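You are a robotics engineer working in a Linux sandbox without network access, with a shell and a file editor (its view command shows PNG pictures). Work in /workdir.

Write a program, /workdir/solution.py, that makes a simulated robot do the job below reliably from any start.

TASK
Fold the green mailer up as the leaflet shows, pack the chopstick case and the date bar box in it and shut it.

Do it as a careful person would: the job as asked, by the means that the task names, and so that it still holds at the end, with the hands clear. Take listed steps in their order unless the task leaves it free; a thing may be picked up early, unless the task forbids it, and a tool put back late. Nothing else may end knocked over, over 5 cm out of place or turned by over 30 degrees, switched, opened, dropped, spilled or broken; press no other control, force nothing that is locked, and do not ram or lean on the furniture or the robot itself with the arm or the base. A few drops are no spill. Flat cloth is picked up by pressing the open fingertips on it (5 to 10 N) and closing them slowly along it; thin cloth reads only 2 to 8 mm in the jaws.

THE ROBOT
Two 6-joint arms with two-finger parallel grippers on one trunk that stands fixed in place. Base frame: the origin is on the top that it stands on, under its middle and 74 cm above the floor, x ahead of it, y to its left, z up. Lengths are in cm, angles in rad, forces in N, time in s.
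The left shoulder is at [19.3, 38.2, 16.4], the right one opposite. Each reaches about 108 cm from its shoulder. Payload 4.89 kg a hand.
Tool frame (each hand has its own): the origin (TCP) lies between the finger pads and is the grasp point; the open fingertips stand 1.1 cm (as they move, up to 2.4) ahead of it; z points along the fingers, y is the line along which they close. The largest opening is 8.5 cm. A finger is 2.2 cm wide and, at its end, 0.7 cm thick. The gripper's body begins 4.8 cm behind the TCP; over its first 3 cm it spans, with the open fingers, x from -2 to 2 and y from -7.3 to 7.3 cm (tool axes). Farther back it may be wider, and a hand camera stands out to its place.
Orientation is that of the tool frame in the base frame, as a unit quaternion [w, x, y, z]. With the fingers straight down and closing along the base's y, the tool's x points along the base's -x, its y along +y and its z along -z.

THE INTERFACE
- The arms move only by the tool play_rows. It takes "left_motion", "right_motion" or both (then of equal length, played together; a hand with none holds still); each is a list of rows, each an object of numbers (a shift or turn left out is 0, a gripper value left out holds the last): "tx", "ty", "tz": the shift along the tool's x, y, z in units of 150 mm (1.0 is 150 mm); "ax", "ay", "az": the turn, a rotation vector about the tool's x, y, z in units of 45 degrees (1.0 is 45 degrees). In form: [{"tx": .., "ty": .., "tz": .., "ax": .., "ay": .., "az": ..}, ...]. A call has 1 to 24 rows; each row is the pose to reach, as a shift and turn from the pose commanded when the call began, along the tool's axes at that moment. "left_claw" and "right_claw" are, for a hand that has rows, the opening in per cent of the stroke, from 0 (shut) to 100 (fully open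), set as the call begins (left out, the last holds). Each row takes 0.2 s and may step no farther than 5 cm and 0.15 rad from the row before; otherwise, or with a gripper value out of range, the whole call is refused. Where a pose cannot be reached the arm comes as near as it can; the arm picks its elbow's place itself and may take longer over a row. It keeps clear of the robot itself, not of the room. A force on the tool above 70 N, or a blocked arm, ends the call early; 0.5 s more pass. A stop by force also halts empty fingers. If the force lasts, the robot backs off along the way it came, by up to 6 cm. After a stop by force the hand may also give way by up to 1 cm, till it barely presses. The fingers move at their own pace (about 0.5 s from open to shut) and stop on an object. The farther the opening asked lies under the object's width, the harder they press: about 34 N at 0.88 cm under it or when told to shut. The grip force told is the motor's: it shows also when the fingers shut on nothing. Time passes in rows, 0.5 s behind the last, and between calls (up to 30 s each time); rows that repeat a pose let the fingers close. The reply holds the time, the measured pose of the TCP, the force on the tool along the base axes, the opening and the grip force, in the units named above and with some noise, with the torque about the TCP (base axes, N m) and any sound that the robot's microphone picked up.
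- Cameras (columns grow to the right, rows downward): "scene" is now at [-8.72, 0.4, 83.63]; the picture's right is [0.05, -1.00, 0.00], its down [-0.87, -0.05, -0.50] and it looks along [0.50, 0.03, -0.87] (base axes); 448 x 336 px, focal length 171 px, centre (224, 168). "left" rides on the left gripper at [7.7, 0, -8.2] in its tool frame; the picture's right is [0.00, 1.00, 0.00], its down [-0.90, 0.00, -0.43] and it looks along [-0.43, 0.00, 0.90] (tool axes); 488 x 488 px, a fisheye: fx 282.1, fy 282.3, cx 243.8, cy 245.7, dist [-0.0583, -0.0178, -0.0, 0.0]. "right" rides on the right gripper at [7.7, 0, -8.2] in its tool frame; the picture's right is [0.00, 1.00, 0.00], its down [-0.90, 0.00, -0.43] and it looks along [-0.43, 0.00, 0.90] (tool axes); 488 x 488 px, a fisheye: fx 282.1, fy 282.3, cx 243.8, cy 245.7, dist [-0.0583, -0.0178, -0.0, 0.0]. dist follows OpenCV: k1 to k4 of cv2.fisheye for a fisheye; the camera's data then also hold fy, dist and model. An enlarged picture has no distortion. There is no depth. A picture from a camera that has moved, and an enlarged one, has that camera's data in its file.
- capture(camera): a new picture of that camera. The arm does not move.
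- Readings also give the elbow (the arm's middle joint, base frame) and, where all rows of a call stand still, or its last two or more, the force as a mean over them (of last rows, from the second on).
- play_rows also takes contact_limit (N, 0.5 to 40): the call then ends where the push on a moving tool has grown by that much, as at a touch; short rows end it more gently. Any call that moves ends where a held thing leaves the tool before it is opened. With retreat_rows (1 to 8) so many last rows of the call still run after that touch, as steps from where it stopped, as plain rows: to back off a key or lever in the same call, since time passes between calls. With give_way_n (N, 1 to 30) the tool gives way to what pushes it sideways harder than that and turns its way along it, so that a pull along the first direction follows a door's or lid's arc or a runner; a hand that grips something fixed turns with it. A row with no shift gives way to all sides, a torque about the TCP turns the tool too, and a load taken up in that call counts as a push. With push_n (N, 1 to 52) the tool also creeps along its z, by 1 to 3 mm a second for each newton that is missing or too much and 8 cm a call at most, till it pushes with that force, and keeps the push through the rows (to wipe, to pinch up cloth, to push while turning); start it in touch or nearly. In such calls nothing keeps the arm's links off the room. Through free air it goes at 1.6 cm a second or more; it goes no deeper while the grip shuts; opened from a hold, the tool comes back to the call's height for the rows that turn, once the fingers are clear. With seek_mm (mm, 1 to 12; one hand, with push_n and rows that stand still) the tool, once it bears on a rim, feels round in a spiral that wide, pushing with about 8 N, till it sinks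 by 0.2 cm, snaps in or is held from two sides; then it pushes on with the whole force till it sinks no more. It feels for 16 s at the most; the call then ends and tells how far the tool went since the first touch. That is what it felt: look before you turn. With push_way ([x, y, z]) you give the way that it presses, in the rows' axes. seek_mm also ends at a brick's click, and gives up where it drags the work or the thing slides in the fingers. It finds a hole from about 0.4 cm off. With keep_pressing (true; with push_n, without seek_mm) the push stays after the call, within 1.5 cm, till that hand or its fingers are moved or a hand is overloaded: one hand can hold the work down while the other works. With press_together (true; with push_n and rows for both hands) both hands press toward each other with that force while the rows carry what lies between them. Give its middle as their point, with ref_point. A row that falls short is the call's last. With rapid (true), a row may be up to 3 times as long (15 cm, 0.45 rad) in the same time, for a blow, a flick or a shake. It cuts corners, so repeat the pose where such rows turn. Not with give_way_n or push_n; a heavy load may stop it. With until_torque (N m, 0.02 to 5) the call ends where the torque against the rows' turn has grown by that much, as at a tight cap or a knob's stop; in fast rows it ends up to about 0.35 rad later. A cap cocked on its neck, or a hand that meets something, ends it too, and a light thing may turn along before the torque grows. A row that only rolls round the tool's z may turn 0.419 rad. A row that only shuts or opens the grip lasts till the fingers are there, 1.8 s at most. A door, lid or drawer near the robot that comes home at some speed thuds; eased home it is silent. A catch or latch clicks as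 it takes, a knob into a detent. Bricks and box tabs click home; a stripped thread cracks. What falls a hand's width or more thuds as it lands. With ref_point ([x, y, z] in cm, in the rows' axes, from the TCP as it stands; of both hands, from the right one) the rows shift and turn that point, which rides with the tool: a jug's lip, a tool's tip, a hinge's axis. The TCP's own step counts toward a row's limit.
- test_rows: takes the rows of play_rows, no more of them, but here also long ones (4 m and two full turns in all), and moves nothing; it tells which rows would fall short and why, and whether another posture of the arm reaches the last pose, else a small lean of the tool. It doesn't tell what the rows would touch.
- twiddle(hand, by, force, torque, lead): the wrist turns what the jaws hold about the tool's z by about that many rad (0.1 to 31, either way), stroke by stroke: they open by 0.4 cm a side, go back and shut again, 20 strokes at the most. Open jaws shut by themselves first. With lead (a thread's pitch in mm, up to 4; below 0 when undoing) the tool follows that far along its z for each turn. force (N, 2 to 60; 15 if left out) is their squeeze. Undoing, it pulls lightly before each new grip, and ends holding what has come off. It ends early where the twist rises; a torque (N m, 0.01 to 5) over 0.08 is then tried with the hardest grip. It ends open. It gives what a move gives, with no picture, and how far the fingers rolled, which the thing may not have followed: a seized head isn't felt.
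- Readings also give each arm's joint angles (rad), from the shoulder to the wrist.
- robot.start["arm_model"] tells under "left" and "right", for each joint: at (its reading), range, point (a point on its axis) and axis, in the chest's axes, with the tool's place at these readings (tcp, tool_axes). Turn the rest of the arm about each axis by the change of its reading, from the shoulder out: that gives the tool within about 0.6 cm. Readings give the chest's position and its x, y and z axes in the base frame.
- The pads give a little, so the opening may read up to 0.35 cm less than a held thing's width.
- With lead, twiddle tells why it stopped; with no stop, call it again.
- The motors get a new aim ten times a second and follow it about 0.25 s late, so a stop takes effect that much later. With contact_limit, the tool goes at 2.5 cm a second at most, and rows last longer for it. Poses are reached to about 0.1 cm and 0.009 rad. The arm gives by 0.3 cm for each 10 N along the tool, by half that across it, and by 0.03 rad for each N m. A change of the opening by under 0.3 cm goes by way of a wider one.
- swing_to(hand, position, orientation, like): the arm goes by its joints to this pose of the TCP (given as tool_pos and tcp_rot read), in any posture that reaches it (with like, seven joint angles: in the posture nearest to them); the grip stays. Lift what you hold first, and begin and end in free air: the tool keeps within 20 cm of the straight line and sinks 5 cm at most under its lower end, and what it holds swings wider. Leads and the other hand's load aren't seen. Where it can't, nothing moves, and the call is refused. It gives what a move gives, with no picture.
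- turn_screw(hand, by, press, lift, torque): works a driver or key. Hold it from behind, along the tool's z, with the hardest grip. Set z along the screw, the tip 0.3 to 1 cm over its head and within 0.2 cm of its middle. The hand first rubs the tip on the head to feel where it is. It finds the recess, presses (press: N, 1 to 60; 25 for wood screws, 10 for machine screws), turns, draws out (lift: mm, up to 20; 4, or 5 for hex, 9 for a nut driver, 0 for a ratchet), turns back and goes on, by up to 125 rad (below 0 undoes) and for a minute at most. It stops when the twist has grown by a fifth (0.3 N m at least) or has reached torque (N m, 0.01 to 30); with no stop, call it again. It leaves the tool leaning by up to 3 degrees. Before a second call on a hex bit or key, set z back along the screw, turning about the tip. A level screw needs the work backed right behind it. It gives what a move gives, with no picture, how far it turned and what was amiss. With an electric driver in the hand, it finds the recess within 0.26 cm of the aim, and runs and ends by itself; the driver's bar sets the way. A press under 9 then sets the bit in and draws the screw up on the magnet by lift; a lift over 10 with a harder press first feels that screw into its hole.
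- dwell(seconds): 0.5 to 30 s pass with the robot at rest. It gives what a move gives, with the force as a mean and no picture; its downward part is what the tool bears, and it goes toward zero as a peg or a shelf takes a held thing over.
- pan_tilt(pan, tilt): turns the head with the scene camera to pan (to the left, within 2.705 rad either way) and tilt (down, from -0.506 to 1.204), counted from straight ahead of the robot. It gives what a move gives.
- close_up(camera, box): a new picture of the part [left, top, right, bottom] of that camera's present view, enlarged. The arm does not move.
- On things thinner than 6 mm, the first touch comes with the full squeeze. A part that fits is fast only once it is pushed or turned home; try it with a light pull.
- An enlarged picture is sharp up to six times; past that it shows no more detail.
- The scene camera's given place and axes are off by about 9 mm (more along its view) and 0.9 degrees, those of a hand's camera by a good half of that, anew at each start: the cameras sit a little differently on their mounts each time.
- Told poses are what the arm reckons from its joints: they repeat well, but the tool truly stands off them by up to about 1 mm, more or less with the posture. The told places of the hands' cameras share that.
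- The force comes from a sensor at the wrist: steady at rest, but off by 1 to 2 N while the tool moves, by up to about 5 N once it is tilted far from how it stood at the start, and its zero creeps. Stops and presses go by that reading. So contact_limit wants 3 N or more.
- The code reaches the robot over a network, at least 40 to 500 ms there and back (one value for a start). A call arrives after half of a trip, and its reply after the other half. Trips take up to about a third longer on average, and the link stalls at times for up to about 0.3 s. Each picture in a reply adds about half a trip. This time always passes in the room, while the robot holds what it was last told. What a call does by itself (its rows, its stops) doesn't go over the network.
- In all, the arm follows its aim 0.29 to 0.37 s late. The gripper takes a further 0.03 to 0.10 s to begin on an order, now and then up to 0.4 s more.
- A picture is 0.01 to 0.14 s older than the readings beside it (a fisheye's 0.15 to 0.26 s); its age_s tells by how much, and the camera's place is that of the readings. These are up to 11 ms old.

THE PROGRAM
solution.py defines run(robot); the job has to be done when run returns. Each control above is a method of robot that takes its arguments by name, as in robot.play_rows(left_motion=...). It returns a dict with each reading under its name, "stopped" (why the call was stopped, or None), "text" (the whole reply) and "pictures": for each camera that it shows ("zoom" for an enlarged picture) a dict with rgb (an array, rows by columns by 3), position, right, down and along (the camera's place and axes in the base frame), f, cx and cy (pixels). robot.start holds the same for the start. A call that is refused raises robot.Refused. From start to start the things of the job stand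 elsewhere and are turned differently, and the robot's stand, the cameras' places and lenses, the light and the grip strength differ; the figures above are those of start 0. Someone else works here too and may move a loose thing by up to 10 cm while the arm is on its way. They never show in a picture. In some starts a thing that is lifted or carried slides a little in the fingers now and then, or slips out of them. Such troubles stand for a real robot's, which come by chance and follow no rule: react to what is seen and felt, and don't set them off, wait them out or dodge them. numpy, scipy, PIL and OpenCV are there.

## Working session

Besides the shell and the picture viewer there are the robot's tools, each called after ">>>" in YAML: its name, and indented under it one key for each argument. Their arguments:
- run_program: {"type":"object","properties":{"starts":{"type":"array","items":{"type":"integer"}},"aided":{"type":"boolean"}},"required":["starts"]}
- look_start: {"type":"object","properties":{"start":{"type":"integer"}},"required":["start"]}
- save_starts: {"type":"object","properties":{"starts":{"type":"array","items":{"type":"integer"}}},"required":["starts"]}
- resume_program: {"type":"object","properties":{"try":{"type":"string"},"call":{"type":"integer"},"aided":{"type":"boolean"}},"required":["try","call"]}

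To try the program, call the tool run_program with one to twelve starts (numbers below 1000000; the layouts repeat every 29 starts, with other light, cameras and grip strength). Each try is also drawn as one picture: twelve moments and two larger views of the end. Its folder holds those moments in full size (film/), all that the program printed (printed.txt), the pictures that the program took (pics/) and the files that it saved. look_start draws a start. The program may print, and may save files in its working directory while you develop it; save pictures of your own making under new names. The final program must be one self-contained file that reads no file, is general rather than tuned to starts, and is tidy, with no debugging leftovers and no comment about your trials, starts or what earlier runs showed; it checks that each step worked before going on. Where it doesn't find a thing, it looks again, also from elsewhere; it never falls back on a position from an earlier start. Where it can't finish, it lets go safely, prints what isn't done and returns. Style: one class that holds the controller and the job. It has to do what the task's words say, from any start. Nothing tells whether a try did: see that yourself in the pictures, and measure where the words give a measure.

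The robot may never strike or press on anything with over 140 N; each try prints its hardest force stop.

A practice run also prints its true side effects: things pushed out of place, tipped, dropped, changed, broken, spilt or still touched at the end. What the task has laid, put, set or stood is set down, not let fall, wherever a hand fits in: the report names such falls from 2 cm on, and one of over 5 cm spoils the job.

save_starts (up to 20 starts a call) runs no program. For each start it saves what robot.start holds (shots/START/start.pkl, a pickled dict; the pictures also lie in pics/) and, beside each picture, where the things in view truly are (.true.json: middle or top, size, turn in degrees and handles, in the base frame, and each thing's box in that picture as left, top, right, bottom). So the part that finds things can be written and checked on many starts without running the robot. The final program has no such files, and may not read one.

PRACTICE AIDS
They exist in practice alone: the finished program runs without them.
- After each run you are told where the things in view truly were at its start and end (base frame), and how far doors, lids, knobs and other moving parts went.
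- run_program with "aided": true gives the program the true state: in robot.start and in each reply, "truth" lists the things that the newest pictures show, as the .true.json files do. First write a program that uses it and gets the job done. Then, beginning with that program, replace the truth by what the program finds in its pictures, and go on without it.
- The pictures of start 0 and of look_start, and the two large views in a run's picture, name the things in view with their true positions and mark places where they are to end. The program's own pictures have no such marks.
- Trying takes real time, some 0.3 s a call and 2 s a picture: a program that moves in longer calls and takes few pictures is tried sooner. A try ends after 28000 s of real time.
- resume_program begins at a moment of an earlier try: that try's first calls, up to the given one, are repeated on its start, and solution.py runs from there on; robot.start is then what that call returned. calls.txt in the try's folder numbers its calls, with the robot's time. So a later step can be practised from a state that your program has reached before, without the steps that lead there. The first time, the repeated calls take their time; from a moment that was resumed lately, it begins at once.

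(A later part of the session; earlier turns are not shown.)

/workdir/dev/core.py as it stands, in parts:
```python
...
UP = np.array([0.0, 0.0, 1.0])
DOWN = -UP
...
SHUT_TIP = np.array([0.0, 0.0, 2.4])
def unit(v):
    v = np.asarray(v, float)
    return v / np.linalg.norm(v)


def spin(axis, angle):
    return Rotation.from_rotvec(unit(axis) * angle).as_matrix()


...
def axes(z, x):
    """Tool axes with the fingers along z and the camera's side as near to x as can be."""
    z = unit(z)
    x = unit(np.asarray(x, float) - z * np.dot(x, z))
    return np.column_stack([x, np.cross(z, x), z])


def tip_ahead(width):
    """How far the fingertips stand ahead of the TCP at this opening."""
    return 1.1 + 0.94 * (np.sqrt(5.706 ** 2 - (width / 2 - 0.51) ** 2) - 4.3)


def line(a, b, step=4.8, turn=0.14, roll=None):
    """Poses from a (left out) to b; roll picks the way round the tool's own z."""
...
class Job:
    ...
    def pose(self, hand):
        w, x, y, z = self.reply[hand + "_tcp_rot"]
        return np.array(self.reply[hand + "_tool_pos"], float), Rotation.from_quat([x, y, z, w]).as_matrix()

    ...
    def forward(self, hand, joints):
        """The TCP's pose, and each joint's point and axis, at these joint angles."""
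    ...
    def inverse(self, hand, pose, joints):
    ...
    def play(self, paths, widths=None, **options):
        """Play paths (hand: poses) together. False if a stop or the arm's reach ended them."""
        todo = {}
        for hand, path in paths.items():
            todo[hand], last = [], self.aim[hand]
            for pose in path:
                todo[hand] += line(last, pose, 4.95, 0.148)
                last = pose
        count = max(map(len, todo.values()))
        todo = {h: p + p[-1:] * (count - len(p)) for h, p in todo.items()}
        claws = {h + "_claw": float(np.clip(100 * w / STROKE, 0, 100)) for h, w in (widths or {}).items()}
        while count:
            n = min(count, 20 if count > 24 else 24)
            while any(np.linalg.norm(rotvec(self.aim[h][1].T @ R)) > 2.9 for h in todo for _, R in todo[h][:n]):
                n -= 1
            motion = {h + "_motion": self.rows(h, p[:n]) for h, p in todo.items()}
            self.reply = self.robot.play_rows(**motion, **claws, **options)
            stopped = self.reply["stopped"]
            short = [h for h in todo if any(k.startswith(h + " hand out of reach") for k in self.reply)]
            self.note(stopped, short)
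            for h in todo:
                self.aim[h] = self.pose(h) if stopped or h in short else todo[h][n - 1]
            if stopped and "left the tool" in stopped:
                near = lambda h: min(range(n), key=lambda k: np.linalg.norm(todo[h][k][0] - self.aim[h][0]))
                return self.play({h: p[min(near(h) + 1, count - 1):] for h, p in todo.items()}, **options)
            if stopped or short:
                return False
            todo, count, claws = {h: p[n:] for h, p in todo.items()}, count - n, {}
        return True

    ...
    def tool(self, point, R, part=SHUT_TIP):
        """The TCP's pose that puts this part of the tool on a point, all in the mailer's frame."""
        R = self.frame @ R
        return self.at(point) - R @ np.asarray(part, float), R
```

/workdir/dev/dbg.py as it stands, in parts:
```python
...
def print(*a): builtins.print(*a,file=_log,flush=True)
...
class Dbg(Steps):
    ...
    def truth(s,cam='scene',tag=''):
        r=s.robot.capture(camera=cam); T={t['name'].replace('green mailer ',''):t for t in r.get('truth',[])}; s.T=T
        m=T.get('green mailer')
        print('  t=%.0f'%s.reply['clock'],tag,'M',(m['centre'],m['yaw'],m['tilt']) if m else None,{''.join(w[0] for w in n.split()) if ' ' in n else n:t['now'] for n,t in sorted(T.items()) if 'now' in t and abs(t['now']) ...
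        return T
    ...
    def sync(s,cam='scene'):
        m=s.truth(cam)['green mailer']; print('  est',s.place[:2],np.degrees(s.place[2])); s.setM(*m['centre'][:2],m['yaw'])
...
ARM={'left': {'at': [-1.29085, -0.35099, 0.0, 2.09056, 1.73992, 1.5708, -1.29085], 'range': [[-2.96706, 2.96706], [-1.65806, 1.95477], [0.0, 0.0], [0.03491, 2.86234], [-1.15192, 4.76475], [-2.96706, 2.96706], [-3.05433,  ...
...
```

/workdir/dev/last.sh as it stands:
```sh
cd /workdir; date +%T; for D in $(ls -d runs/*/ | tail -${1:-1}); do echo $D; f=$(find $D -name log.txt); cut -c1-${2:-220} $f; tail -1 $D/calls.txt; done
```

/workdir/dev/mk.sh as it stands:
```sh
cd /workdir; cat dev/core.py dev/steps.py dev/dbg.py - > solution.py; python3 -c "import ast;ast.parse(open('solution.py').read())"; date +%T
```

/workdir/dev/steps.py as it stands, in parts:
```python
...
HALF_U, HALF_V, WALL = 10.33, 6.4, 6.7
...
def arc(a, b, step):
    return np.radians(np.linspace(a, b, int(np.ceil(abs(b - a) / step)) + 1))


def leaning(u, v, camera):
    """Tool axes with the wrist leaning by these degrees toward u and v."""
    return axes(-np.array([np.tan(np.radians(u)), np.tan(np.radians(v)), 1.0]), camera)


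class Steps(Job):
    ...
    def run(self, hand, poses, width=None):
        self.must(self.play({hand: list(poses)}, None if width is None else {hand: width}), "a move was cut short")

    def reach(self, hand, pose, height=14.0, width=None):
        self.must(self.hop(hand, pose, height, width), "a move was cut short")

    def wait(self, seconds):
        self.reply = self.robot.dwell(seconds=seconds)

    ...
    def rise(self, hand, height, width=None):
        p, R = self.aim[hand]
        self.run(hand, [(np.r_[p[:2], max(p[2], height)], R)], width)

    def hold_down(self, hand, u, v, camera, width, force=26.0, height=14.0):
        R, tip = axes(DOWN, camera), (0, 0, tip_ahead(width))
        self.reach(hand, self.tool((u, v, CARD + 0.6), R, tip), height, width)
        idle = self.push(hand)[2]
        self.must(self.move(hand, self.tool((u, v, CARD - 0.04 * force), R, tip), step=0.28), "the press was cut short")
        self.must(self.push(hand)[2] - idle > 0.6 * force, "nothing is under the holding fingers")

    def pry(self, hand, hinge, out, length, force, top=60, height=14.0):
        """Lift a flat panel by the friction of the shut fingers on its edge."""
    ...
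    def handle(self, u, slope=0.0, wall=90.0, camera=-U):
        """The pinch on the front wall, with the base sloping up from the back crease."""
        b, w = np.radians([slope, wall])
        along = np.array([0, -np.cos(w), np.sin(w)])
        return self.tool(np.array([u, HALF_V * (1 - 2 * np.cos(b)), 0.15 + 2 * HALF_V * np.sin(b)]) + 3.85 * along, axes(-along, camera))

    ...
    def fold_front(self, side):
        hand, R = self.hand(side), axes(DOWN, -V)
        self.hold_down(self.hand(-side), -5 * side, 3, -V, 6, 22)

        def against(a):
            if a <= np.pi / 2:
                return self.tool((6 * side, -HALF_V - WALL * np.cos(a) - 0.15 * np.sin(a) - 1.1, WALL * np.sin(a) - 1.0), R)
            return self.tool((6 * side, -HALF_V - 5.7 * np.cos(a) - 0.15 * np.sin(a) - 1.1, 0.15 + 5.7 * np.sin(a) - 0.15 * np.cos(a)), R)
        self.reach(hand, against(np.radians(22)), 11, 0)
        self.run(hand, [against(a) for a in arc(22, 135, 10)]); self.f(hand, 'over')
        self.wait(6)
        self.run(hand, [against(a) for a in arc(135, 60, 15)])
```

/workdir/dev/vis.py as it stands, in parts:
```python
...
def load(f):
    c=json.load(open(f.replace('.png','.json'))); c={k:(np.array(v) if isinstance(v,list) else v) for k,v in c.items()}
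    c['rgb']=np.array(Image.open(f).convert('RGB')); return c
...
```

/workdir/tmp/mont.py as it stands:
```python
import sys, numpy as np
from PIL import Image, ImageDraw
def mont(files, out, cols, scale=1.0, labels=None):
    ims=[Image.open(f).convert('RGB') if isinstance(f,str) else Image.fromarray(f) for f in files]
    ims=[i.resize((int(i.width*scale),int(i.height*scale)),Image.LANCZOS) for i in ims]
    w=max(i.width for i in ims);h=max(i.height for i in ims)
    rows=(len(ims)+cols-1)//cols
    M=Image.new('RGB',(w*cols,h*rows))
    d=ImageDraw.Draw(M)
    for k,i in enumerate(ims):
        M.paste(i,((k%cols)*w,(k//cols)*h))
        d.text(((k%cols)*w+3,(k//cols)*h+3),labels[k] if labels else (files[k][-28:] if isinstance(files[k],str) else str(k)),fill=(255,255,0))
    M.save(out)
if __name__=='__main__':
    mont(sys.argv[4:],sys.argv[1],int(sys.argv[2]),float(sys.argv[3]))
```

```bash
cd /workdir && ls runs/020_start58/pics/*zoom.png && python3 tmp/mont.py tmp/g.png 2 1.0 runs/020_start58/pics/*zoom.png && cat runs/020_start58/pics/*zoom.json; echo; cat runs/020_start0/calls.txt | tr '\n' ';' | sed 's/play_rows/p/g;s/capture/C/g'
```

```text
runs/020_start58/pics/051_zoom.png
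runs/020_start58/pics/055_zoom.png
{"position": [44.97, -18.7, 26.73], "right": [1.0, -0.002, 0.0055], "down": [0.0037, -0.5172, -0.8559], "along": [0.0045, 0.8559, -0.5172], "f": 351.8, "cx": 243.3, "cy": 463.5, "age_s": 0.233}{"position": [44.97, -18.7, 26.73], "right": [1.0, -0.0019, 0.0055], "down": [0.0038, -0.5172, -0.8559], "along": [0.0045, 0.8559, -0.5172], "f": 351.8, "cx": 243.3, "cy": 463.5, "age_s": 0.216}
1 3.3 s p;2 6.2 s p;3 8.1 s p;4 11.4 s p;5 13.1 s p;6 14.0 s p;7 16.7 s p;8 17.8 s p;9 17.9 s C;10 21.7 s p;11 24.2 s p;12 25.9 s p;13 27.0 s p;14 28.3 s p;15 28.4 s C;16 30.4 s p;17 30.5 s C;18 31.4 s p;19 35.4 s p;20 37.3 s p;21 41.4 s p;22 41.5 s C;23 45.2 s dwell;24 47.5 s p;25 48.6 s p;26 49.8 s p;27 49.9 s C;28 52.4 s p;29 56.8 s p;30 59.1 s p;31 59.2 s C;32 60.5 s p;33 64.8 s p;34 64.9 s C;35 71.6 s dwell;36 73.9 s p;37 75.8 s p;38 75.9 s C;39 77.0 s p;40 79.5 s p;41 80.4 s p;42 81.9 s p;43 83.0 s p;44 83.1 s C;45 86.9 s p;46 88.8 s p;47 92.3 s p;48 95.6 s p;49 102.2 s dwell;50 104.1 s p;51 104.2 s C;52 105.3 s p;53 106.4 s p;54 107.7 s p;55 107.8 s C;
```

View /workdir/tmp/g.png

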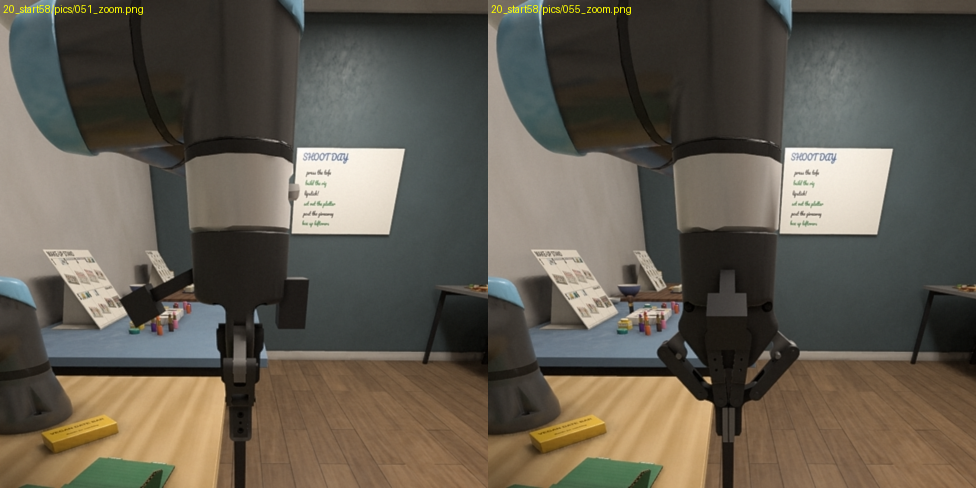

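```bash
cd /workdir && python3 - <<'E'
import sys; sys.path.insert(0,'dev')
from vis import *
c=load('runs/020_start58/pics/051_zoom.png')
def bp(px,py,y):
    d=c['along']+c['right']*(px-c['cx'])/c['f']+c['down']*(py-c['cy'])/c['f']; p=c['position']+d*(y-c['position'][1])/d[1]
    return np.round([p[0]-44.97,p[2]-10.04],1)
print('side (lateral, height above shut tip)')
for n,p in dict(cam1=(119,299),cam2=(149,284),cam3=(163,311),cam4=(135,326),box1=(283,277),box2=(308,279),box3=(305,328),box4=(277,329)).items(): print(n,bp(*p,12.6))
for n,p in dict(arm=(191,272),bodyl=(196,298),bodyr=(283,298),top=(191,235),tip=(240,440),w3l=(186,160),w3r=(294,160),hl=(160,20),hr=(303,20)).items(): print(n,bp(*p,14))
print('front')
for n,p in dict(dl=(657,350),dr=(800,350),fl=(700,400),fr=(757,400),padl=(717,408),padr=(741,408),tip=(729,441),tipr=(740,432),bl=(679,330),br=(778,330)).items(): print(n,bp(p[0]-488,p[1],14))
for n,p in dict(c1=(707,293),c2=(747,316)).items(): print(n,bp(p[0]-488,p[1],5))
E
```

```text
side (lateral, height above shut tip)
cam1 [-10.   13.3]
cam2 [-7.4 14.4]
cam3 [-6.5 12.4]
cam4 [-9.  11.2]
box1 [ 3.2 14.9]
box2 [ 5.2 14.8]
box3 [ 5.3 11.2]
box4 [ 2.9 11.1]
arm [-4.2 15.2]
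bodyl [-3.9 13.3]
bodyr [ 3.4 13.3]
top [-4.  17.7]
tip [-0.2 -0.2]
w3l [-4.1 22.2]
w3r [ 3.7 22.3]
hl [-5.1 28.8]
hr [ 3.7 28.9]
front
dl [-6.6  8.9]
dr [6.4 9. ]
fl [-2.9  4.2]
fr [2.6 4.2]
padl [-1.3  3.4]
padr [1.1 3.4]
tip [-0.1 -0.3]
tipr [1.  0.7]
bl [-4.5 10.7]
br [ 4.2 10.7]
c1 [-1.4 14.5]
c2 [ 1.1 13.2]
```

```bash
cd /workdir && cat > dev/col.py <<'E'
import numpy as np, cv2
exec(open('/workdir/dev/core.py').read()); exec(open('/workdir/dev/steps.py').read())
def T(axis,pt,deg):
    R=spin(axis,np.radians(deg)); M=np.eye(4); M[:3,:3]=R; p=np.array([*pt,0.15]); M[:3,3]=p-R@p; return M
def panels(fw=0,bw=0,lid=0,flap=0,fe=(0,0),be=(0,0),ow=(0,0),wt=(0,0),iw=(0,0),wing=(0,0)):
    rect=lambda a,b,c,d:[(a,c),(b,c),(b,d),(a,d)]
    P={'base':(np.eye(4),rect(-10.33,10.33,-6.4,6.4))}
    F=T((-1,0,0),(0,-6.4),fw); B=T((1,0,0),(0,6.4),bw); L=B@T((1,0,0),(0,13.1),lid); K=L@T((1,0,0),(0,25.6),flap)
    P['fw']=(F,rect(-10,10,-13.1,-6.4)); P['bw']=(B,rect(-10,10,6.4,13.1)); P['lid']=(L,rect(-9.2,9.2,13.1,25.6))
    P['flap']=(K,[(-8.8,25.6),(8.8,25.6),(8.8,30),(8.1,31.1),(7,31.7),(-7,31.7),(-8.1,31.1),(-8.8,30)])
    for k,s in enumerate((-1,1)):
        n='-+'[k]; ax=(0,-s,0); m=lambda L,e=1:[(s*a,e*b) for a,b in L]
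        ear=[(10,6.7),(15.95,6.7),(15.95,11.4),(13.6,12.7),(10,12.9)]
        P['fe'+n]=(F@T(ax,(s*10,0),fe[k]),m(ear,-1)); P['be'+n]=(B@T(ax,(s*10,0),be[k]),m(ear))
        O=T(ax,(s*10.33,0),ow[k]); W=O@T(ax,(s*17.03,0),wt[k]); I=W@T(ax,(s*17.72,0),iw[k])
        P['ow'+n]=(O,m(rect(10.33,17.03,-6.55,6.55))); P['wt'+n]=(W,m(rect(17.03,17.72,-6.4,6.4))); P['iw'+n]=(I,m([(17.72,-6.15),(24.3,-5.9),(24.3,5.9),(17.72,6.15)]))
        P['wing'+n]=(L@T(ax,(s*9.2,0),wing[k]),m([(9.2,13.4),(11,14.1),(12.6,15.5),(13.8,17),(14.8,18.7),(14.8,23),(9.4,24.9),(9.2,24.9)]))
    return P
def gripper(w):
    ta=tip_ahead(w); G={}
    def slab(poly,hx,step=0.3):
        pts=[]
        for a,b in zip(poly,poly[1:]+poly[:1]):
            n=int(np.ceil(np.hypot(*np.subtract(b,a))/step))+1; pts+=list(np.linspace(a,b,n))
        pts=np.array(pts); return np.array([(x,s*y,z) for y,z in pts for x in np.linspace(-hx,hx,5) for s in (1,-1)])
    def bar(a,b,r):
        a,b=np.array(a),np.array(b); t=unit(b-a); n=np.array([-t[1],t[0]])
        return [tuple(p) for p in (a+n*r,b+n*r,b+(t+n)*r*.7,b+t*r,b+(t-n)*r*.7,b-n*r,a-n*r,a-(t+n)*r*.7,a-t*r,a-(t-n)*r*.7)]
    h=w/2; k=w/8.5; drv=(5.6+0.65*np.sqrt(k),2.4-8.8-2.3*k)
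    G['pad']=slab([(h,ta),(h+.75,ta),(h+1.25,ta-3.75),(h,ta-3.75)],1.1)
    G['fol']=slab([(h+.1,ta-3.75),(h+1.25,ta-3.75),(h+2.75,ta-4.4),(h+3.15,ta-5.1),(h+.2,ta-5.0)],1.35)
    G['knk']=slab(bar((h+.8,ta-4.55),(1.32,2.4-10.15),.6),1.95)
    G['cpl']=slab(bar((h+2.55,ta-5.1),drv,.75),1.35)
    G['palm']=slab([(0,-6.3),(2,-6.3),(4.3,-8),(4.3,-10.5),(0,-10.5)],2.0,.5)
    G['body']=np.array([(3.8*np.cos(a),3.8*np.sin(a),z) for a in np.arange(0,6.28,.26) for z in np.arange(-9.6,-30,-.8)])
    c=np.linspace(-1.45,1.45,4); al=np.array([-.43,0,.9]); dn=np.array([-.9,0,-.43])
    G['cam']=np.array([np.array([7.7,y,-8.2])+al*(a-1.7)+dn*b for a in c for b in c for y in c]+[(x,0,-10.5-(7.5-x)*.55) for x in np.arange(3.8,7.5,.5)])
    G['box']=np.array([(x,y,z) for x in (-3.3,-4.4,-5.5) for y in (-1.5,0,1.5) for z in np.linspace(-8.3,-12.4,6)])
    return G
def pdist(M,poly,X):
    q=(X-M[:3,3])@M[:3,:3]; poly=np.array(poly,float); d=np.full(len(q),1e9); ins=np.zeros(len(q),bool)
    for a,b in zip(poly,np.roll(poly,-1,0)):
        e=b-a; t=np.clip((q[:,:2]-a)@e/(e@e+1e-12),0,1); d=np.minimum(d,np.linalg.norm(q[:,:2]-a-t[:,None]*e,axis=1))
        ins^=((a[1]>q[:,1])!=(b[1]>q[:,1]))&(q[:,0]<a[0]+(q[:,1]-a[1])*e[0]/(e[1]+1e-12))
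    h=np.abs(q[:,2]-.15)-.15
    return np.where(ins,h,np.hypot(d,np.maximum(h,0)))
def world(pose,w): return {n:g@pose[1].T+pose[0] for n,g in gripper(w).items()}
def check(pose,w,P,lim=0.4,other=None,skip=()):
    out=[]; G=world(pose,w)
    for n,X in G.items():
        if X[:,2].min()<lim and n!='pad': out.append('%s/table %.1f'%(n,X[:,2].min()))
        for m,(M,poly) in P.items():
            if n+'/'+m in skip: continue
            d=pdist(M,poly,X).min()
            if d<lim: out.append('%s/%s %.2f'%(n,m,d))
    if other is not None:
        from scipy.spatial import cKDTree
        O=np.vstack(list(world(*other).values())); t=cKDTree(O)
        d,n=min((t.query(X)[0].min(),n) for n,X in G.items())
        if d<2: out.append('%s/OTHER %.1f'%(n,d))
    return ', '.join(out)
exec([l for l in open('/workdir/dev/dbg.py') if l.startswith('ARM=')][0])
class Off(Steps):
    def __init__(s): s.place=np.zeros(3); s.model=ARM; s.chest=np.array([0,0,16.41])
    def q(s,hand,pose,place=(30,0,90)):
        "joint 6 and wrist radius for a pose given in the mailer's frame"
        Z=spin(UP,np.radians(place[2])); P=(Z@pose[0]+[*place[:2],0],Z@pose[1]); k=1 if hand=='left' else -1
        q=np.array([0.4,0.1,0,2.0,2.1,1.571,0.4-1.571]); cur=s.forward(hand,q)[:2]
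        for p in line(cur,P): q=s.inverse(hand,p,q)
        f=s.forward(hand,q); w=f[2][6]
        return 'q6 %4.0f r %.1f'%(np.degrees(q[6]),np.linalg.norm(w[:2]-[6,42*k]))+('' if np.linalg.norm(f[0]-P[0])<.2 else ' MISS')
E
cat > tmp/e1.py <<'E'
import sys; sys.path.insert(0,'/workdir/dev')
from col import *
b=Off()
def earpose(s,e,wall,ang,lu,lv,r=4.6,z=0.9,gap=0):
    a,t=np.radians([wall,ang]); up=np.array([0,e*np.cos(a),np.sin(a)]); inw=np.array([0,-e*np.sin(a),np.cos(a)]); out=s*U
    d=out*np.cos(t)+inw*np.sin(t); n=out*np.sin(t)-inw*np.cos(t)
    q=np.array([s*10,e*6.4,0.15])+d*r; q=q+up*(max(z,q[2]+0.3)-q[2])/up[2]
    R=leaning(s*lu,lv,s*U); half=0.15+1.1*abs(n@R[:,0])+0.75*abs(n@R[:,1])
    return b.tool(q+n*(half+gap),R)
hold=(b.tool((-5,0,.3),axes(DOWN,-U),(0,0,tip_ahead(7.5))),7.5)
for fw in (76,82,84,86): print(fw,check(*hold,panels(fw=fw,bw=fw),.3))
print('front')
for ang,wall,lu,lv in ((0,74,0,-35),(0,84,0,-35),(30,84,8,-32),(60,84,15,-20),(90,82,18,0),(120,76,15,15),(145,68,8,20),(165,64,0,15)):
    p=earpose(1,-1,wall,ang,lu,lv); print(ang,np.round(p[0]+p[1]@SHUT_TIP,1),b.q('left',p),check(p,0,panels(fw=wall,bw=66,fe=(0,ang)),other=hold))
print('back')
for ang,wall,lu,lv,r in ((0,62,35,-10,5.2),(0,84,35,-10,5.2),(30,84,35,-10,5.0),(60,84,30,-10,4.8),(90,80,25,-15,4.6),(120,72,18,-20,4.6),(145,62,8,-20,4.6),(165,56,0,-15,4.6)):
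    p=earpose(1,1,wall,ang,lu,lv,r); print(ang,np.round(p[0]+p[1]@SHUT_TIP,1),b.q('left',p),check(p,0,panels(fw=76,bw=wall,be=(0,ang)),other=hold))
E
python3 tmp/e1.py
```

```text
76 pad/base 0.00
82 pad/base 0.00, fol/fw 0.09, fol/bw 0.09, cpl/fw -0.06, cpl/bw -0.06, cpl/lid 0.16
84 pad/base 0.00, fol/fw -0.10, fol/bw -0.10, cpl/fw -0.14, cpl/bw -0.14, cpl/lid -0.07
86 pad/base 0.00, fol/fw -0.13, fol/bw -0.13, cpl/fw -0.05, cpl/bw -0.05, cpl/lid -0.14
front
0 [14.6 -7.4  0.7] q6  -77 r 49.3 pad/fe+ -0.00, fol/fe+ -0.06, cpl/fe+ -0.06
0 [14.6 -7.3  0.8] q6  -77 r 49.1 pad/fe+ -0.00, fol/fe+ 0.38, cpl/fe+ 0.16
30 [14.6 -5.2  0.8] q6  -78 r 45.7 pad/fe+ -0.00, pad/ow+ -0.02, fol/fe+ 0.25, cpl/fe+ 0.19
60 [13.5 -3.2  0.8] q6  -77 r 40.8 pad/fe+ -0.00, pad/ow+ 0.02, fol/fe+ 0.37, cpl/fe+ 0.40
90 [11.2 -1.9  1.1] q6  -71 r 36.5 pad/fe+ -0.00
120 [ 8.9 -2.   1.6] q6  -61 r 36.3 pad/fe+ -0.00
145 [ 6.9 -3.2  1.8] q6  -54 r 39.4 pad/fe+ -0.00
165 [ 5.8 -4.6  1.4] q6  -50 r 43.6 pad/fe+ -0.00, box/OTHER 0.2
back
0 [15.2  7.8  0.4] q6  -96 r 25.4 pad/be+ -0.14, pad/ow+ 0.38, fol/be+ 0.29
0 [15.2  7.5  0.8] q6  -96 r 25.6 pad/be+ -0.14, pad/ow+ 0.26, fol/be+ 0.27, knk/be+ 0.19
30 [15.   5.2  0.8] q6  -95 r 27.5 pad/be+ -0.04, pad/ow+ -0.14
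60 [13.6  3.   0.8] q6  -85 r 31.0 pad/be+ -0.00, pad/ow+ -0.14
90 [11.2  1.9  1.2] q6  -77 r 35.4 pad/be+ -0.00, pad/ow+ 0.32
120 [8.8 2.1 1.9] q6  -70 r 39.4 pad/be+ -0.00
145 [6.9 3.4 2.1] q6  -62 r 42.1 pad/be+ -0.00
165 [5.8 4.9 1.6] q6  -54 r 43.1 pad/be+ -0.00, box/OTHER 0.3
```

```bash
cd /workdir && for r in 010_start0 011_start0 012_start0 013_start0 013_start29; do echo == $r; (cat runs/$r/log.txt 2>/dev/null || cat runs/$r/printed.txt) | cut -c1-190 | tail -14; done; sed -n '/^def run/,$p' runs/013_start0/solution.py | head -30
```

```text
== 010_start0
70 r tipM [  3.05 -10.12   5.38] err [ 0.04 -0.16  0.08] ae 0.006 F [-0.44 -5.08  1.6 ] w 0.0
  t=43 M ([25.3, 2.0, 0.2], 79.0, 0) {'fw': 68.5}
  t=45 M ([25.4, 2.0, 0.2], 79.0, 0) {'fw': 32.7}
90 r tipM [ 3.04 -7.69  5.71] err [ 0.04 -0.03  0.01] ae 0.004 F [-0.8  -3.21  1.  ] w 0.0
  t=50 M ([25.4, 2.0, 0.2], 79.0, 0) {'fw': 90.1}
  t=52 M ([25.4, 2.0, 0.2], 79.0, 0) {'fw': 44.3}
  t=52 M ([25.4, 2.0, 0.2], 79.0, 0) {'fw': 44.3}
110 r tipM [ 3.03 -5.8   5.55] err [ 0.03 -0.1  -0.01] ae 0.004 F [-0.55 -3.47  0.5 ] w 0.0
  t=67 M ([25.4, 2.0, 0.2], 79.0, 0) {'fw': 109.7}
  t=69 M ([25.4, 2.0, 0.2], 79.0, 0) {'fw': 55.0}
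130 r tipM [ 3.04 -4.03  4.62] err [ 0.04 -0.07  0.01] ae 0.003 F [-1.06 -2.96  2.2 ] w 0.0
  t=74 M ([25.4, 2.0, 0.2], 79.0, 0) {'fw': 129.8}
  t=76 M ([25.4, 2.0, 0.2], 79.0, 0) {'fw': 70.9}
  t=76 M ([25.4, 2.0, 0.2], 79.0, 0) {'fw': 70.9}
== 011_start0
  t=122 M ([21.3, 2.5, 0.2], 68.0, 0) {'fw': 66.2}
(150, 0) r tipM [-4.98 -2.59  3.19] err [0.02 0.05 0.06] ae 0.000 F [-0.06 -0.22  0.7 ] w 0.0
  t=126 M ([20.9, 2.6, 0.2], 68.0, 0) {'fw': 88.5}
  t=129 M ([20.9, 2.6, 0.2], 68.0, 0) {'fw': 66.2}
(165, 0) r tipM [-4.91 -2.32  2.93] err [ 0.07 -0.27  1.16] ae 0.010 F [-6.57 -6.57 30.3 ] w 0.0
  t=133 M ([20.9, 2.6, 0.2], 68.0, 0) {'fw': 91.2}
  t=136 M ([20.9, 2.6, 0.2], 68.0, 0) {'fw': 66.2}
(178, 0) r tipM [-4.82 -2.3   2.93] err [ 0.13 -0.47  2.43] ae 0.022 F [-15.02  -7.1   64.9 ] w 0.0
  t=140 M ([20.9, 2.6, 0.2], 68.0, 0) {'fw': 91.4}
  t=143 M ([20.9, 2.6, 0.2], 68.0, 0) {'fw': 66.2}
(178, 10) r tipM [-4.8  -2.32  2.94] err [ 0.15 -0.49  2.44] ae 0.024 F [-14.86  -6.86  64.6 ] w 0.0
  t=147 M ([20.9, 2.6, 0.2], 68.0, 0) {'fw': 91.3}
 r tipM [-4.71 -2.29  2.94] err [ 0.23 -0.46  2.44] ae 0.026 F [-11.86  -6.07  63.6 ] w 0.0
  t=161 M ([20.8, 2.6, 0.2], 68.0, 0) {'fw': 66.2}
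== 012_start0
 r tipM [-4.96 -4.    4.65] err [ 0.04 -0.05  0.04] ae 0.002 F [ 0.19 -2.    1.9 ] w 0.0
  t=102 M ([25.4, 2.0, 0.2], 79.0, 0) {'fw': 75.0}
(150, 0) r tipM [-4.96 -2.97  3.64] err [ 0.04 -0.31  0.51] ae 0.010 F [ -2.92 -11.16  10.3 ] w 0.0
  t=105 M ([25.4, 1.9, 0.2], 79.0, 0) {'fw': 144.1, 'lfe': -18.3, 'rfe': -18.3}
  t=107 M ([25.4, 1.9, 0.2], 79.0, 0) {'fw': 79.5, 'lfe': -6.7, 'rfe': -6.7}
(165, 0) r tipM [-4.95 -2.5   2.9 ] err [ 0.05 -0.45  1.13] ae 0.008 F [ -5.51 -11.46  26.  ] w 0.0
  t=110 M ([25.4, 1.9, 0.2], 79.0, 0) {'fw': 153.5, 'lfe': -47.4, 'rfe': -47.4}
  t=112 M ([25.4, 1.9, 0.2], 79.0, 0) {'fw': 84.9, 'lfe': -32.8, 'rfe': -32.8}
(178, 0) r tipM [-4.91 -2.11  1.95] err [ 0.08 -0.3   1.45] ae 0.004 F [-7.78 -5.59 39.6 ] w 0.0
  t=115 M ([25.4, 1.9, 0.2], 79.0, 0) {'fw': 162.2, 'lfe': -78.8, 'rfe': -78.8}
  t=117 M ([25.4, 1.9, 0.2], 79.0, 0) {'fw': 89.7, 'lfe': -38.8, 'rfe': -38.8}
(178, 0) r tipM [-4.94 -2.12  1.94] err [ 0.05 -0.31  1.44] ae 0.004 F [-5.47 -6.46 33.4 ] w 0.0
  t=120 M ([25.4, 1.9, 0.2], 79.0, 0) {'fw': 162.3, 'lfe': -78.8, 'rfe': -78.8}
  t=122 M ([25.4, 1.9, 0.2], 79.0, 0) {'fw': 92.5, 'lfe': -41.1, 'rfe': -41.1}
== 013_start0
  t=23 M ([25.1, 2.0, 0.2], 78.0, 0) {}
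[-0.12  0.08 -0.2 ]
[-0.04  0.2  -0.5 ]
[ 0.   0.  -0.2]
[-0.04  0.2  -0.3 ]
  t=43 M ([25.1, 2.0, 0.2], 78.0, 0) {}
STOP stopped in row 3 (left hand): the held thing left the tool; the commanded pose is now the 
 r tipM [-3.   -6.35  2.94] err [-0.01  0.06 -0.06] ae 0.004 F [0.29 0.06 0.7 ] w 0.0
  t=54 M ([25.1, 2.0, 0.2], 78.0, 0) {}
 r tipM [-2.99 -6.37  6.98] err [ 0.01  0.03 -0.02] ae 0.004 F [-0.12 -0.43  0.3 ] w 0.0
  t=56 M ([25.1, 2.0, 0.2], 78.0, 0) {}
 r tipM [-2.97 -7.99  7.  ] err [0.03 0.02 0.  ] ae 0.005 F [-1.08 -0.72  0.2 ] w 0.0
  t=58 M ([25.1, 2.0, 0.2], 78.0, 0) {}
  t=58 M ([25.1, 2.0, 0.2], 78.0, 0) {}
== 013_start29
/workdir/runs/013_start29 [-9.09  0.5  83.31]
hold l tipM [ 0.01 -0.1  -0.29] err [ 0.01 -0.11  0.83] ae 0.004 F [ 2.15  2.56 23.5 ] w 6.08
edge r tipM [-26.01   0.04   2.13] err [-0.94  0.04  2.13] ae 0.003 F [-0.39  0.94  1.4 ] w 0.0
lifted r tipM [-24.19   0.03   6.49] err [-0.95  0.03  2.07] ae 0.001 F [-1.04  0.1  -0.7 ] w 0.0
  t=22 M ([25.3, 2.1, 0.2], 79.0, 0) {}
 r tipM [-19.91   0.05   7.65] err [-0.94  0.05  2.05] ae 0.001 F [-0.35  0.24  0.  ] w 0.0
  t=24 M ([25.3, 2.1, 0.2], 79.0, 0) {}
 r tipM [-15.04   0.07   6.61] err [-0.93  0.07  2.05] ae 0.001 F [-0.45 -0.29  1.  ] w 0.0
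  t=26 M ([25.3, 2.1, 0.2], 79.0, 0) {}
 r tipM [-13.8    0.07   3.07] err [-1.    0.07  2.07] ae 0.001 F [-0.04 -0.31  0.3 ] w 0.0
  t=28 M ([25.3, 2.1, 0.2], 79.0, 0) {}
 r tipM [-23.22   0.08   6.77] err [-0.97  0.08  2.05] ae 0.003 F [-0.57 -0.21  0.2 ] w 0.0
  t=35 M ([25.3, 2.1, 0.2], 79.0, 0) {}
def run(robot):
    b=B(robot); b.setM([25.3,2.1],79); print(os.getcwd(),robot.start['pictures']['scene']['position'])
    A=abs(robot.start['pictures']['scene']['position'][0]+8.72)<0.005 and abs(robot.start['pictures']['scene']['f']-170.8)<0.05
    if A:
        b.hold('left',7.5,1.5,[1,0,0],35)
        pe=b.edge_lift('right',(-4,-6.4),(0,-1),6.7,0.5); b.truth('right')
        b.play({'right':[pe(a) for a in np.linspace(14,132,14)]}); b.f('right'); b.truth('right')
        for k in range(4): b.last=robot.dwell(seconds=4); print(b.MR.T@b.last['right_contact_force'])
        b.play({'right':[pe(a) for a in np.linspace(132,60,6)]}); a=b.truth('right')['front wall']['now']
        b.lift('right',5); b.lift('left',14); b.go('left',*b.T_((22,10,14),framex([-0.5,0,-1],[1,0,0])))
        R=frame([0,0,-1],[0,1,0])
        b.go('right',*b.T_((-3,-6.4,9),R),claw=40); b.go('right',*b.T_((-3,-6.4,3.0),R),step=2); b.go('right',*b.cmd['right'],claw=0); b.f('right'); b.truth('left')
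        b.go('right',*b.T_((-3,-6.4,7.0),R),step=1); b.f('right'); b.truth('left')
        R2=Rot.from_rotvec([np.radians(35),0,0]).as_matrix()@R
        b.go('right',*b.T_((-3,-8,7.0),R2),step=1); b.f('right'); b.truth('left'); b.truth('scene')
    else:
        for u,v in ((-12,-4),(-9,14),):
            b.go('right',*b.T_((u,v-11,17),Rot.from_rotvec([np.radians(25.5),0,0]).as_matrix()@framex([0,0,-1],[0,1,0])),step=4.9); robot.capture(camera='right')
        b.go('right',*b.T_((-20,0,17),framex([0,0,-1],[-1,0,0])),step=4.9)
        b.hold('left',0,0,[1,0,0],30)
        pe=b.edge_lift('right',(-17.72,0),(-1,0),6.6,0.35); b.truth('right')
        b.play({'right':[pe(a) for a in np.linspace(14,90,9)]}); b.f('right'); b.truth('right')
        R=framex([0,0,-1],[-1,0,0])
        P=[b.T_((-17.3-1.1+5.6*np.sin(t),0,0.85+5.6*np.cos(t)+0.15*np.sin(t)),R) for t in np.radians(np.linspace(10,90,9))]
        b.play({'right':P[:5]}); b.f('right'); b.truth('right')
        b.play({'right':P[5:]}); b.f('right'); b.truth('right')
        b.last=robot.dwell(seconds=5)
        b.play({'right':P[::-2]+[pe(75),pe(60)]}); b.f('right'); b.truth('right')
```

```bash
cd /workdir && python3 - <<'E'
s=open('dev/steps.py').read()
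s=s.replace('''        self.hold_down(self.hand(-side), -5 * side, 3, -V, 6, 22)

''','''        self.run(hand, [self.handle(4 * side, camera=side * U)])
        self.hold_down(self.hand(-side), -5 * side, 3, -V, 6, 26)
        self.run(hand, [self.aim[hand]] * 2, 5)

''').replace("arc(22, 135, 10)]); self.f(hand, 'over')\n        self.wait(6)\n        self.run(hand, [against(a) for a in arc(135, 60, 15)])","arc(22, 144, 10)]); self.f(hand, 'over'); self.truth()\n        self.wait(8)\n        self.run(hand, [against(a) for a in arc(144, 60, 15)])")
s+='''
    def tuck_ear(self, side, end):
        """Sweep an ear (end: -1 front, +1 back) round its crease till it lies against its wall."""
        hand = self.hand(side)
        turns = [0, 30, 60, 90, 120, 145, 170]
        if end < 0:
            keys = [[84, 84, 84, 82, 76, 68, 64], [4.6] * 7, [0, 8, 15, 22, 25, 18, 10], [35, 33, 22, 5, -8, -18, -15]]
        else:
            keys = [[84, 84, 84, 80, 72, 62, 56], [5.2, 5, 4.8, 4.6, 4.6, 4.6, 4.6], [35, 35, 30, 25, 25, 18, 10], [-10, -10, -10, -8, -10, -18, -15]]

        def finger(turn, gap=0.0):
            wall, radius, lean_u, lean_v = (np.interp(turn, turns, k) for k in keys)
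            a, t = np.radians([wall, turn])
            up, inward = np.array([0, end * np.cos(a), np.sin(a)]), np.array([0, -end * np.sin(a), np.cos(a)])
            back = side * U * np.sin(t) - inward * np.cos(t)
            point = np.array([10 * side, HALF_V * end, 0.15]) + radius * (side * U * np.cos(t) + inward * np.sin(t))
            point += up * max(1.4 - point[2], 0.3) / up[2]
            R = leaning(side * lean_u, end * lean_v, side * U)
            return self.tool(point + back * (0.15 + 1.1 * abs(back @ R[:, 0]) + 0.75 * abs(back @ R[:, 1]) + gap), R)
        p, R = finger(0, 2.2)
        outside = p + self.frame @ (U * side * 3.5 + UP * 0.6) if end > 0 else p + self.frame @ (V * -1.5 + UP * 0.6)
        self.reach(hand, (outside, R), 12, 0)
        self.run(hand, [(p + UP * 0.6, R), finger(0, 1)] + [finger(t) for t in np.linspace(0, 90, 8)]); self.f(hand, 'ear 90'); self.truth(hand)
        self.run(hand, [finger(t) for t in np.linspace(100, 170, 7)]); self.f(hand, 'ear'); self.truth(hand)
        self.wait(3)
        R = leaning(side * 12, 0, side * U)
        self.run(hand, [finger(145), self.tool((5.4 * side, 1.8 * end, 2), R), self.tool((4.4 * side, 0.5 * end, 2), R), self.tool((5.5 * side, 0, 9), R)]); self.truth(hand)

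    def raise_side(self, side):
        hand, out = self.hand(side), side * U
        R = axes(DOWN, out)
        self.pry(hand, 17.72 * out, out, 6.6, 9, height=12)

        def inner(a):
            if a <= np.pi / 2:
                return self.tool(out * (17.72 + 6.6 * np.cos(a) + 0.15 * np.sin(a) + 1.1) + UP * (6.6 * np.sin(a) - 1), R)
            return self.tool(out * (17.72 + 5.6 * np.cos(a) + 0.15 * np.sin(a) + 1.1) + UP * (0.15 + 5.6 * np.sin(a) - 0.4 * np.cos(a)), R)
        self.run(hand, [inner(a) for a in arc(18, 180, 10)]); self.f(hand, 'inner')
        self.wait(3)
        outer = lambda a: self.tool(out * (HALF_U + 1.1 + 7.35 * np.cos(a) + 0.1 * np.sin(a)) + UP * (0.05 + 6.6 * np.sin(a)), R)
        self.run(hand, [inner(a) for a in arc(180, 70, 22)] + [self.tool(out * 20.5 + UP * 3, R), self.tool(out * 19.7 + UP * 0.4, R), self.tool(out * 19.3 + UP * 0.1, R)]); self.truth(hand)
        self.run(hand, [outer(a) for a in np.radians([0, 2, 5, 9, 14, 20, 28, 36, 45, 55, 65, 75, 85, 89])]); self.f(hand, 'outer'); self.truth(hand)
        self.run(hand, [outer(a) for a in arc(89, 30, 15)]); self.truth(hand)

    def roll_side(self, side):
        hand = self.hand(side)

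        def straddle(u, z, lean, width):
            R = leaning(side * lean, 0, -V)
            return self.tool((side * u, 0, z), R, (0, side * np.sign(R[0, 1]) * width / 2, tip_ahead(width)))

        def raising(angle):
            a = np.radians(angle)
            return straddle(HALF_U + 5.7 * np.cos(a) + 0.15 * np.sin(a), 0.15 + 5.7 * np.sin(a), 15, 8.5)
        self.reach(hand, straddle(17.2, 3.4, 15, 8.5), 16, 8.5); self.truth(hand)
        self.run(hand, [raising(a) for a in (35, 45, 55, 65, 75, 83, 88)]); self.f(hand, 'raised'); self.truth(hand)
        self.run(hand, [straddle(10.7, 6.4, 15, 7)], None)
        self.run(hand, [straddle(10.7, 6.4, 15, 5.5)], 7)
        self.run(hand, [straddle(10.6, z, lean, 5.5) for z, lean in ((6.4, 15), (6.4, 15), (5.8, 11), (5.1, 7), (4.4, 3), (3.7, 0))], 5.5); self.f(hand, 'down'); self.truth(hand)
        widths = [5.5, 4.4, 3.3, 2.2, 1.1]
        for now, then in zip(widths, widths[1:]):
            self.run(hand, [straddle(10.6, 3.7, 0, then)], now); self.f(hand, 'w'); self.truth(hand)
        self.run(hand, [self.aim[hand]] * 3, 0); self.f(hand, 'shut'); self.truth(hand)
'''
open('dev/steps.py','w').write(s)
E
bash dev/mk.sh <<'E'
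def main(b,robot):
    b.sync()
    b.fold_front(-1); b.truth()
    b.reach('right',b.tool((-22,-8,14),axes(DOWN,-U))); b.rise('left',14); b.reach('left',b.tool((22,-8,14),axes(DOWN,U)))
    b.hold_down('right',-6.5,0,-U,7,22); b.sync()
    b.tuck_ear(1,1); b.tuck_ear(1,-1)
    b.rise('right',11); b.hold_down('right',-6,0,-U,4,24,11)
    b.raise_side(1); b.roll_side(1)
    b.run('left',[b.aim['left']]*3,4); b.truth('left'); b.rise('left',16); b.truth()
E
```

```text
13:49:41
```

>>> resume_program:
  try: "020_start0"
  call: 41
  aided: true

```text
start 0: the program ran to its end; ended at 122 s after 20 calls; force stops 0; side effects: parcel is still touched; picture: runs/021_start0/film.png
truly, at the start (base frame, cm): green mailer middle [25.3, 2.1, 0.2], turned 79.0 degrees; chopstick case middle [20.5, -36.6, 1.0], turned 145.0 degrees; green mailer inside top [24.9, 2.2, 0.3], turned 79.0 degrees; date bar box middle [19.1, 33.5, 1.0], turned 45.0 degrees; green mailer left front ear middle [32.4, -12.4, 0.2], turned to -0.0 degrees (shut 90.0, open 0.0); green mailer front wall middle [34.9, 0.3, 0.2], turned to 0.0 degrees (shut 90.0, open 0.0)
truly, at the end (base frame, cm): green mailer middle [29.9, -0.1, 0.2], turned 90.0 degrees; chopstick case middle [20.5, -36.6, 1.0], turned 145.0 degrees; green mailer inside top [29.5, -0.1, 0.3], turned 90.0 degrees; date bar box middle [19.1, 33.5, 1.0], turned 45.0 degrees; green mailer left outer wall middle [29.8, -13.8, 0.2], turned to 0.0 degrees (shut 90.0, open 0.0); green mailer front wall middle [36.7, -0.1, 3.4], turned to 82.2 degrees (shut 90.0, open 0.0); green mailer left front ear middle [36.7, -13.0, 3.3], turned to -0.7 degrees (shut 90.0, open 0.0); green mailer left back ear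 middle [22.1, -13.0, 3.1], turned to 0.1 degrees (shut 90.0, open 0.0); green mailer back wall middle [22.1, -0.1, 3.2], turned to 65.4 degrees (shut 90.0, open 0.0); green mailer left wall top middle [29.8, -17.5, 0.2], turned to -0.0 degrees (shut 90.0, open 0.0); green mailer right inner wall middle [29.9, 20.9, 0.2], turned to -0.0 degrees (shut 90.0, open 0.0); green mailer left inner wall middle [29.8, -21.1, 0.2], turned to -0.0 degrees (shut 90.0, open 0.0); green mailer right wall top middle [29.9, 17.3, 0.2], turned to -0.0 degrees (shut 90.0, open 0.0); green mailer right outer wall middle [29.9, 13.6, 0.2], turned to 0.1 degrees (shut 90.0, open 0.0); green mailer left lid wing middle [18.1, -11.8, 12.0], turned to 0.1 degrees (shut 90.0, open 0.0); green mailer lid middle [18.1, -0.1, 11.9], turned to 0.4 degrees (shut 90.0, open 0.0)
truly, parts that move: green mailer left front ear turns from 90 (shut) to 0 (open) degrees: -0 at the start, -11.8 to -0 on the way, -0.7 at the end; green mailer front wall turns from 90 (shut) to 0 (open) degrees: 0 at the start, 0 to 140.6 on the way, 82.2 at the end; green mailer right inner wall turns from 90 (shut) to 0 (open) degrees: 0 at the start, 0 to 0 on the way, -0 at the end; green mailer right wall top turns from 90 (shut) to 0 (open) degrees: 0 at the start, 0 to 0 on the way, -0 at the end; green mailer right front ear turns from 90 (shut) to 0 (open) degrees: -0 at the start, -11.8 to -0 on the way, -0.7 at the end; green mailer right outer wall turns from 90 (shut) to 0 (open) degrees: 0 at the start, 0 to 1.6 on the way, 0.1 at the end; green mailer left inner wall turns from 90 (shut) to 0 (open) degrees: 0 at the start, 0 to 0 on the way, -0 at the end; green mailer left wall top turns from 90 (shut) to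 0 (open) degrees: 0 at the start, 0 to 0 on the way, -0 at the end
```

```bash
cd /workdir && bash dev/last.sh 1
```

```text
13:54:38
runs/021_start0/
  t=80  M ([29.9, -0.1, 0.2], 90.0, 0) {'fw': 89.2}
  est [0. 0.] 0.0
over r tip [-5.98 -3.22  3.92] err [ 0.02 -0.23  0.3 ] F [-0.3 -7.9  4.4] w 0.0
  t=96  M ([29.9, -0.1, 0.2], 90.0, 0) {'bw': 65.5, 'fw': 139.8, 'lfe': -8.8, 'rfe': -8.8}
  t=107  M ([29.8, -0.1, 0.2], 90.0, 0) {'bw': 65.5, 'fw': 83.1}
STOP stopped in row 3 (left hand): the held thing left the tool; the commanded pose is now the measured one
  t=120  M ([29.9, -0.1, 0.2], 90.0, 0) {'bw': 65.4, 'fw': 82.6}
  est [29.9 -0.1] 90.0
  !! left hand out of reach, approa row 5 (row 5: the arm would meet the robot's body; short by 1.8 cm and 0.052 rad)
FAILED a move was cut short
 l tip [18.88  7.92 10.4 ] err [0. 0. 0.] F [ 2.7 -1.   0.1] w 0.0
 r tip [-6.46 -0.03  0.24] err [ 0.04 -0.03  0.72] F [-4.2  1.  20.3] w 7.31
  t=122  M ([29.9, -0.1, 0.2], 90.0, 0) {'bw': 65.4, 'fw': 82.2}
61 121.8 s capture
```

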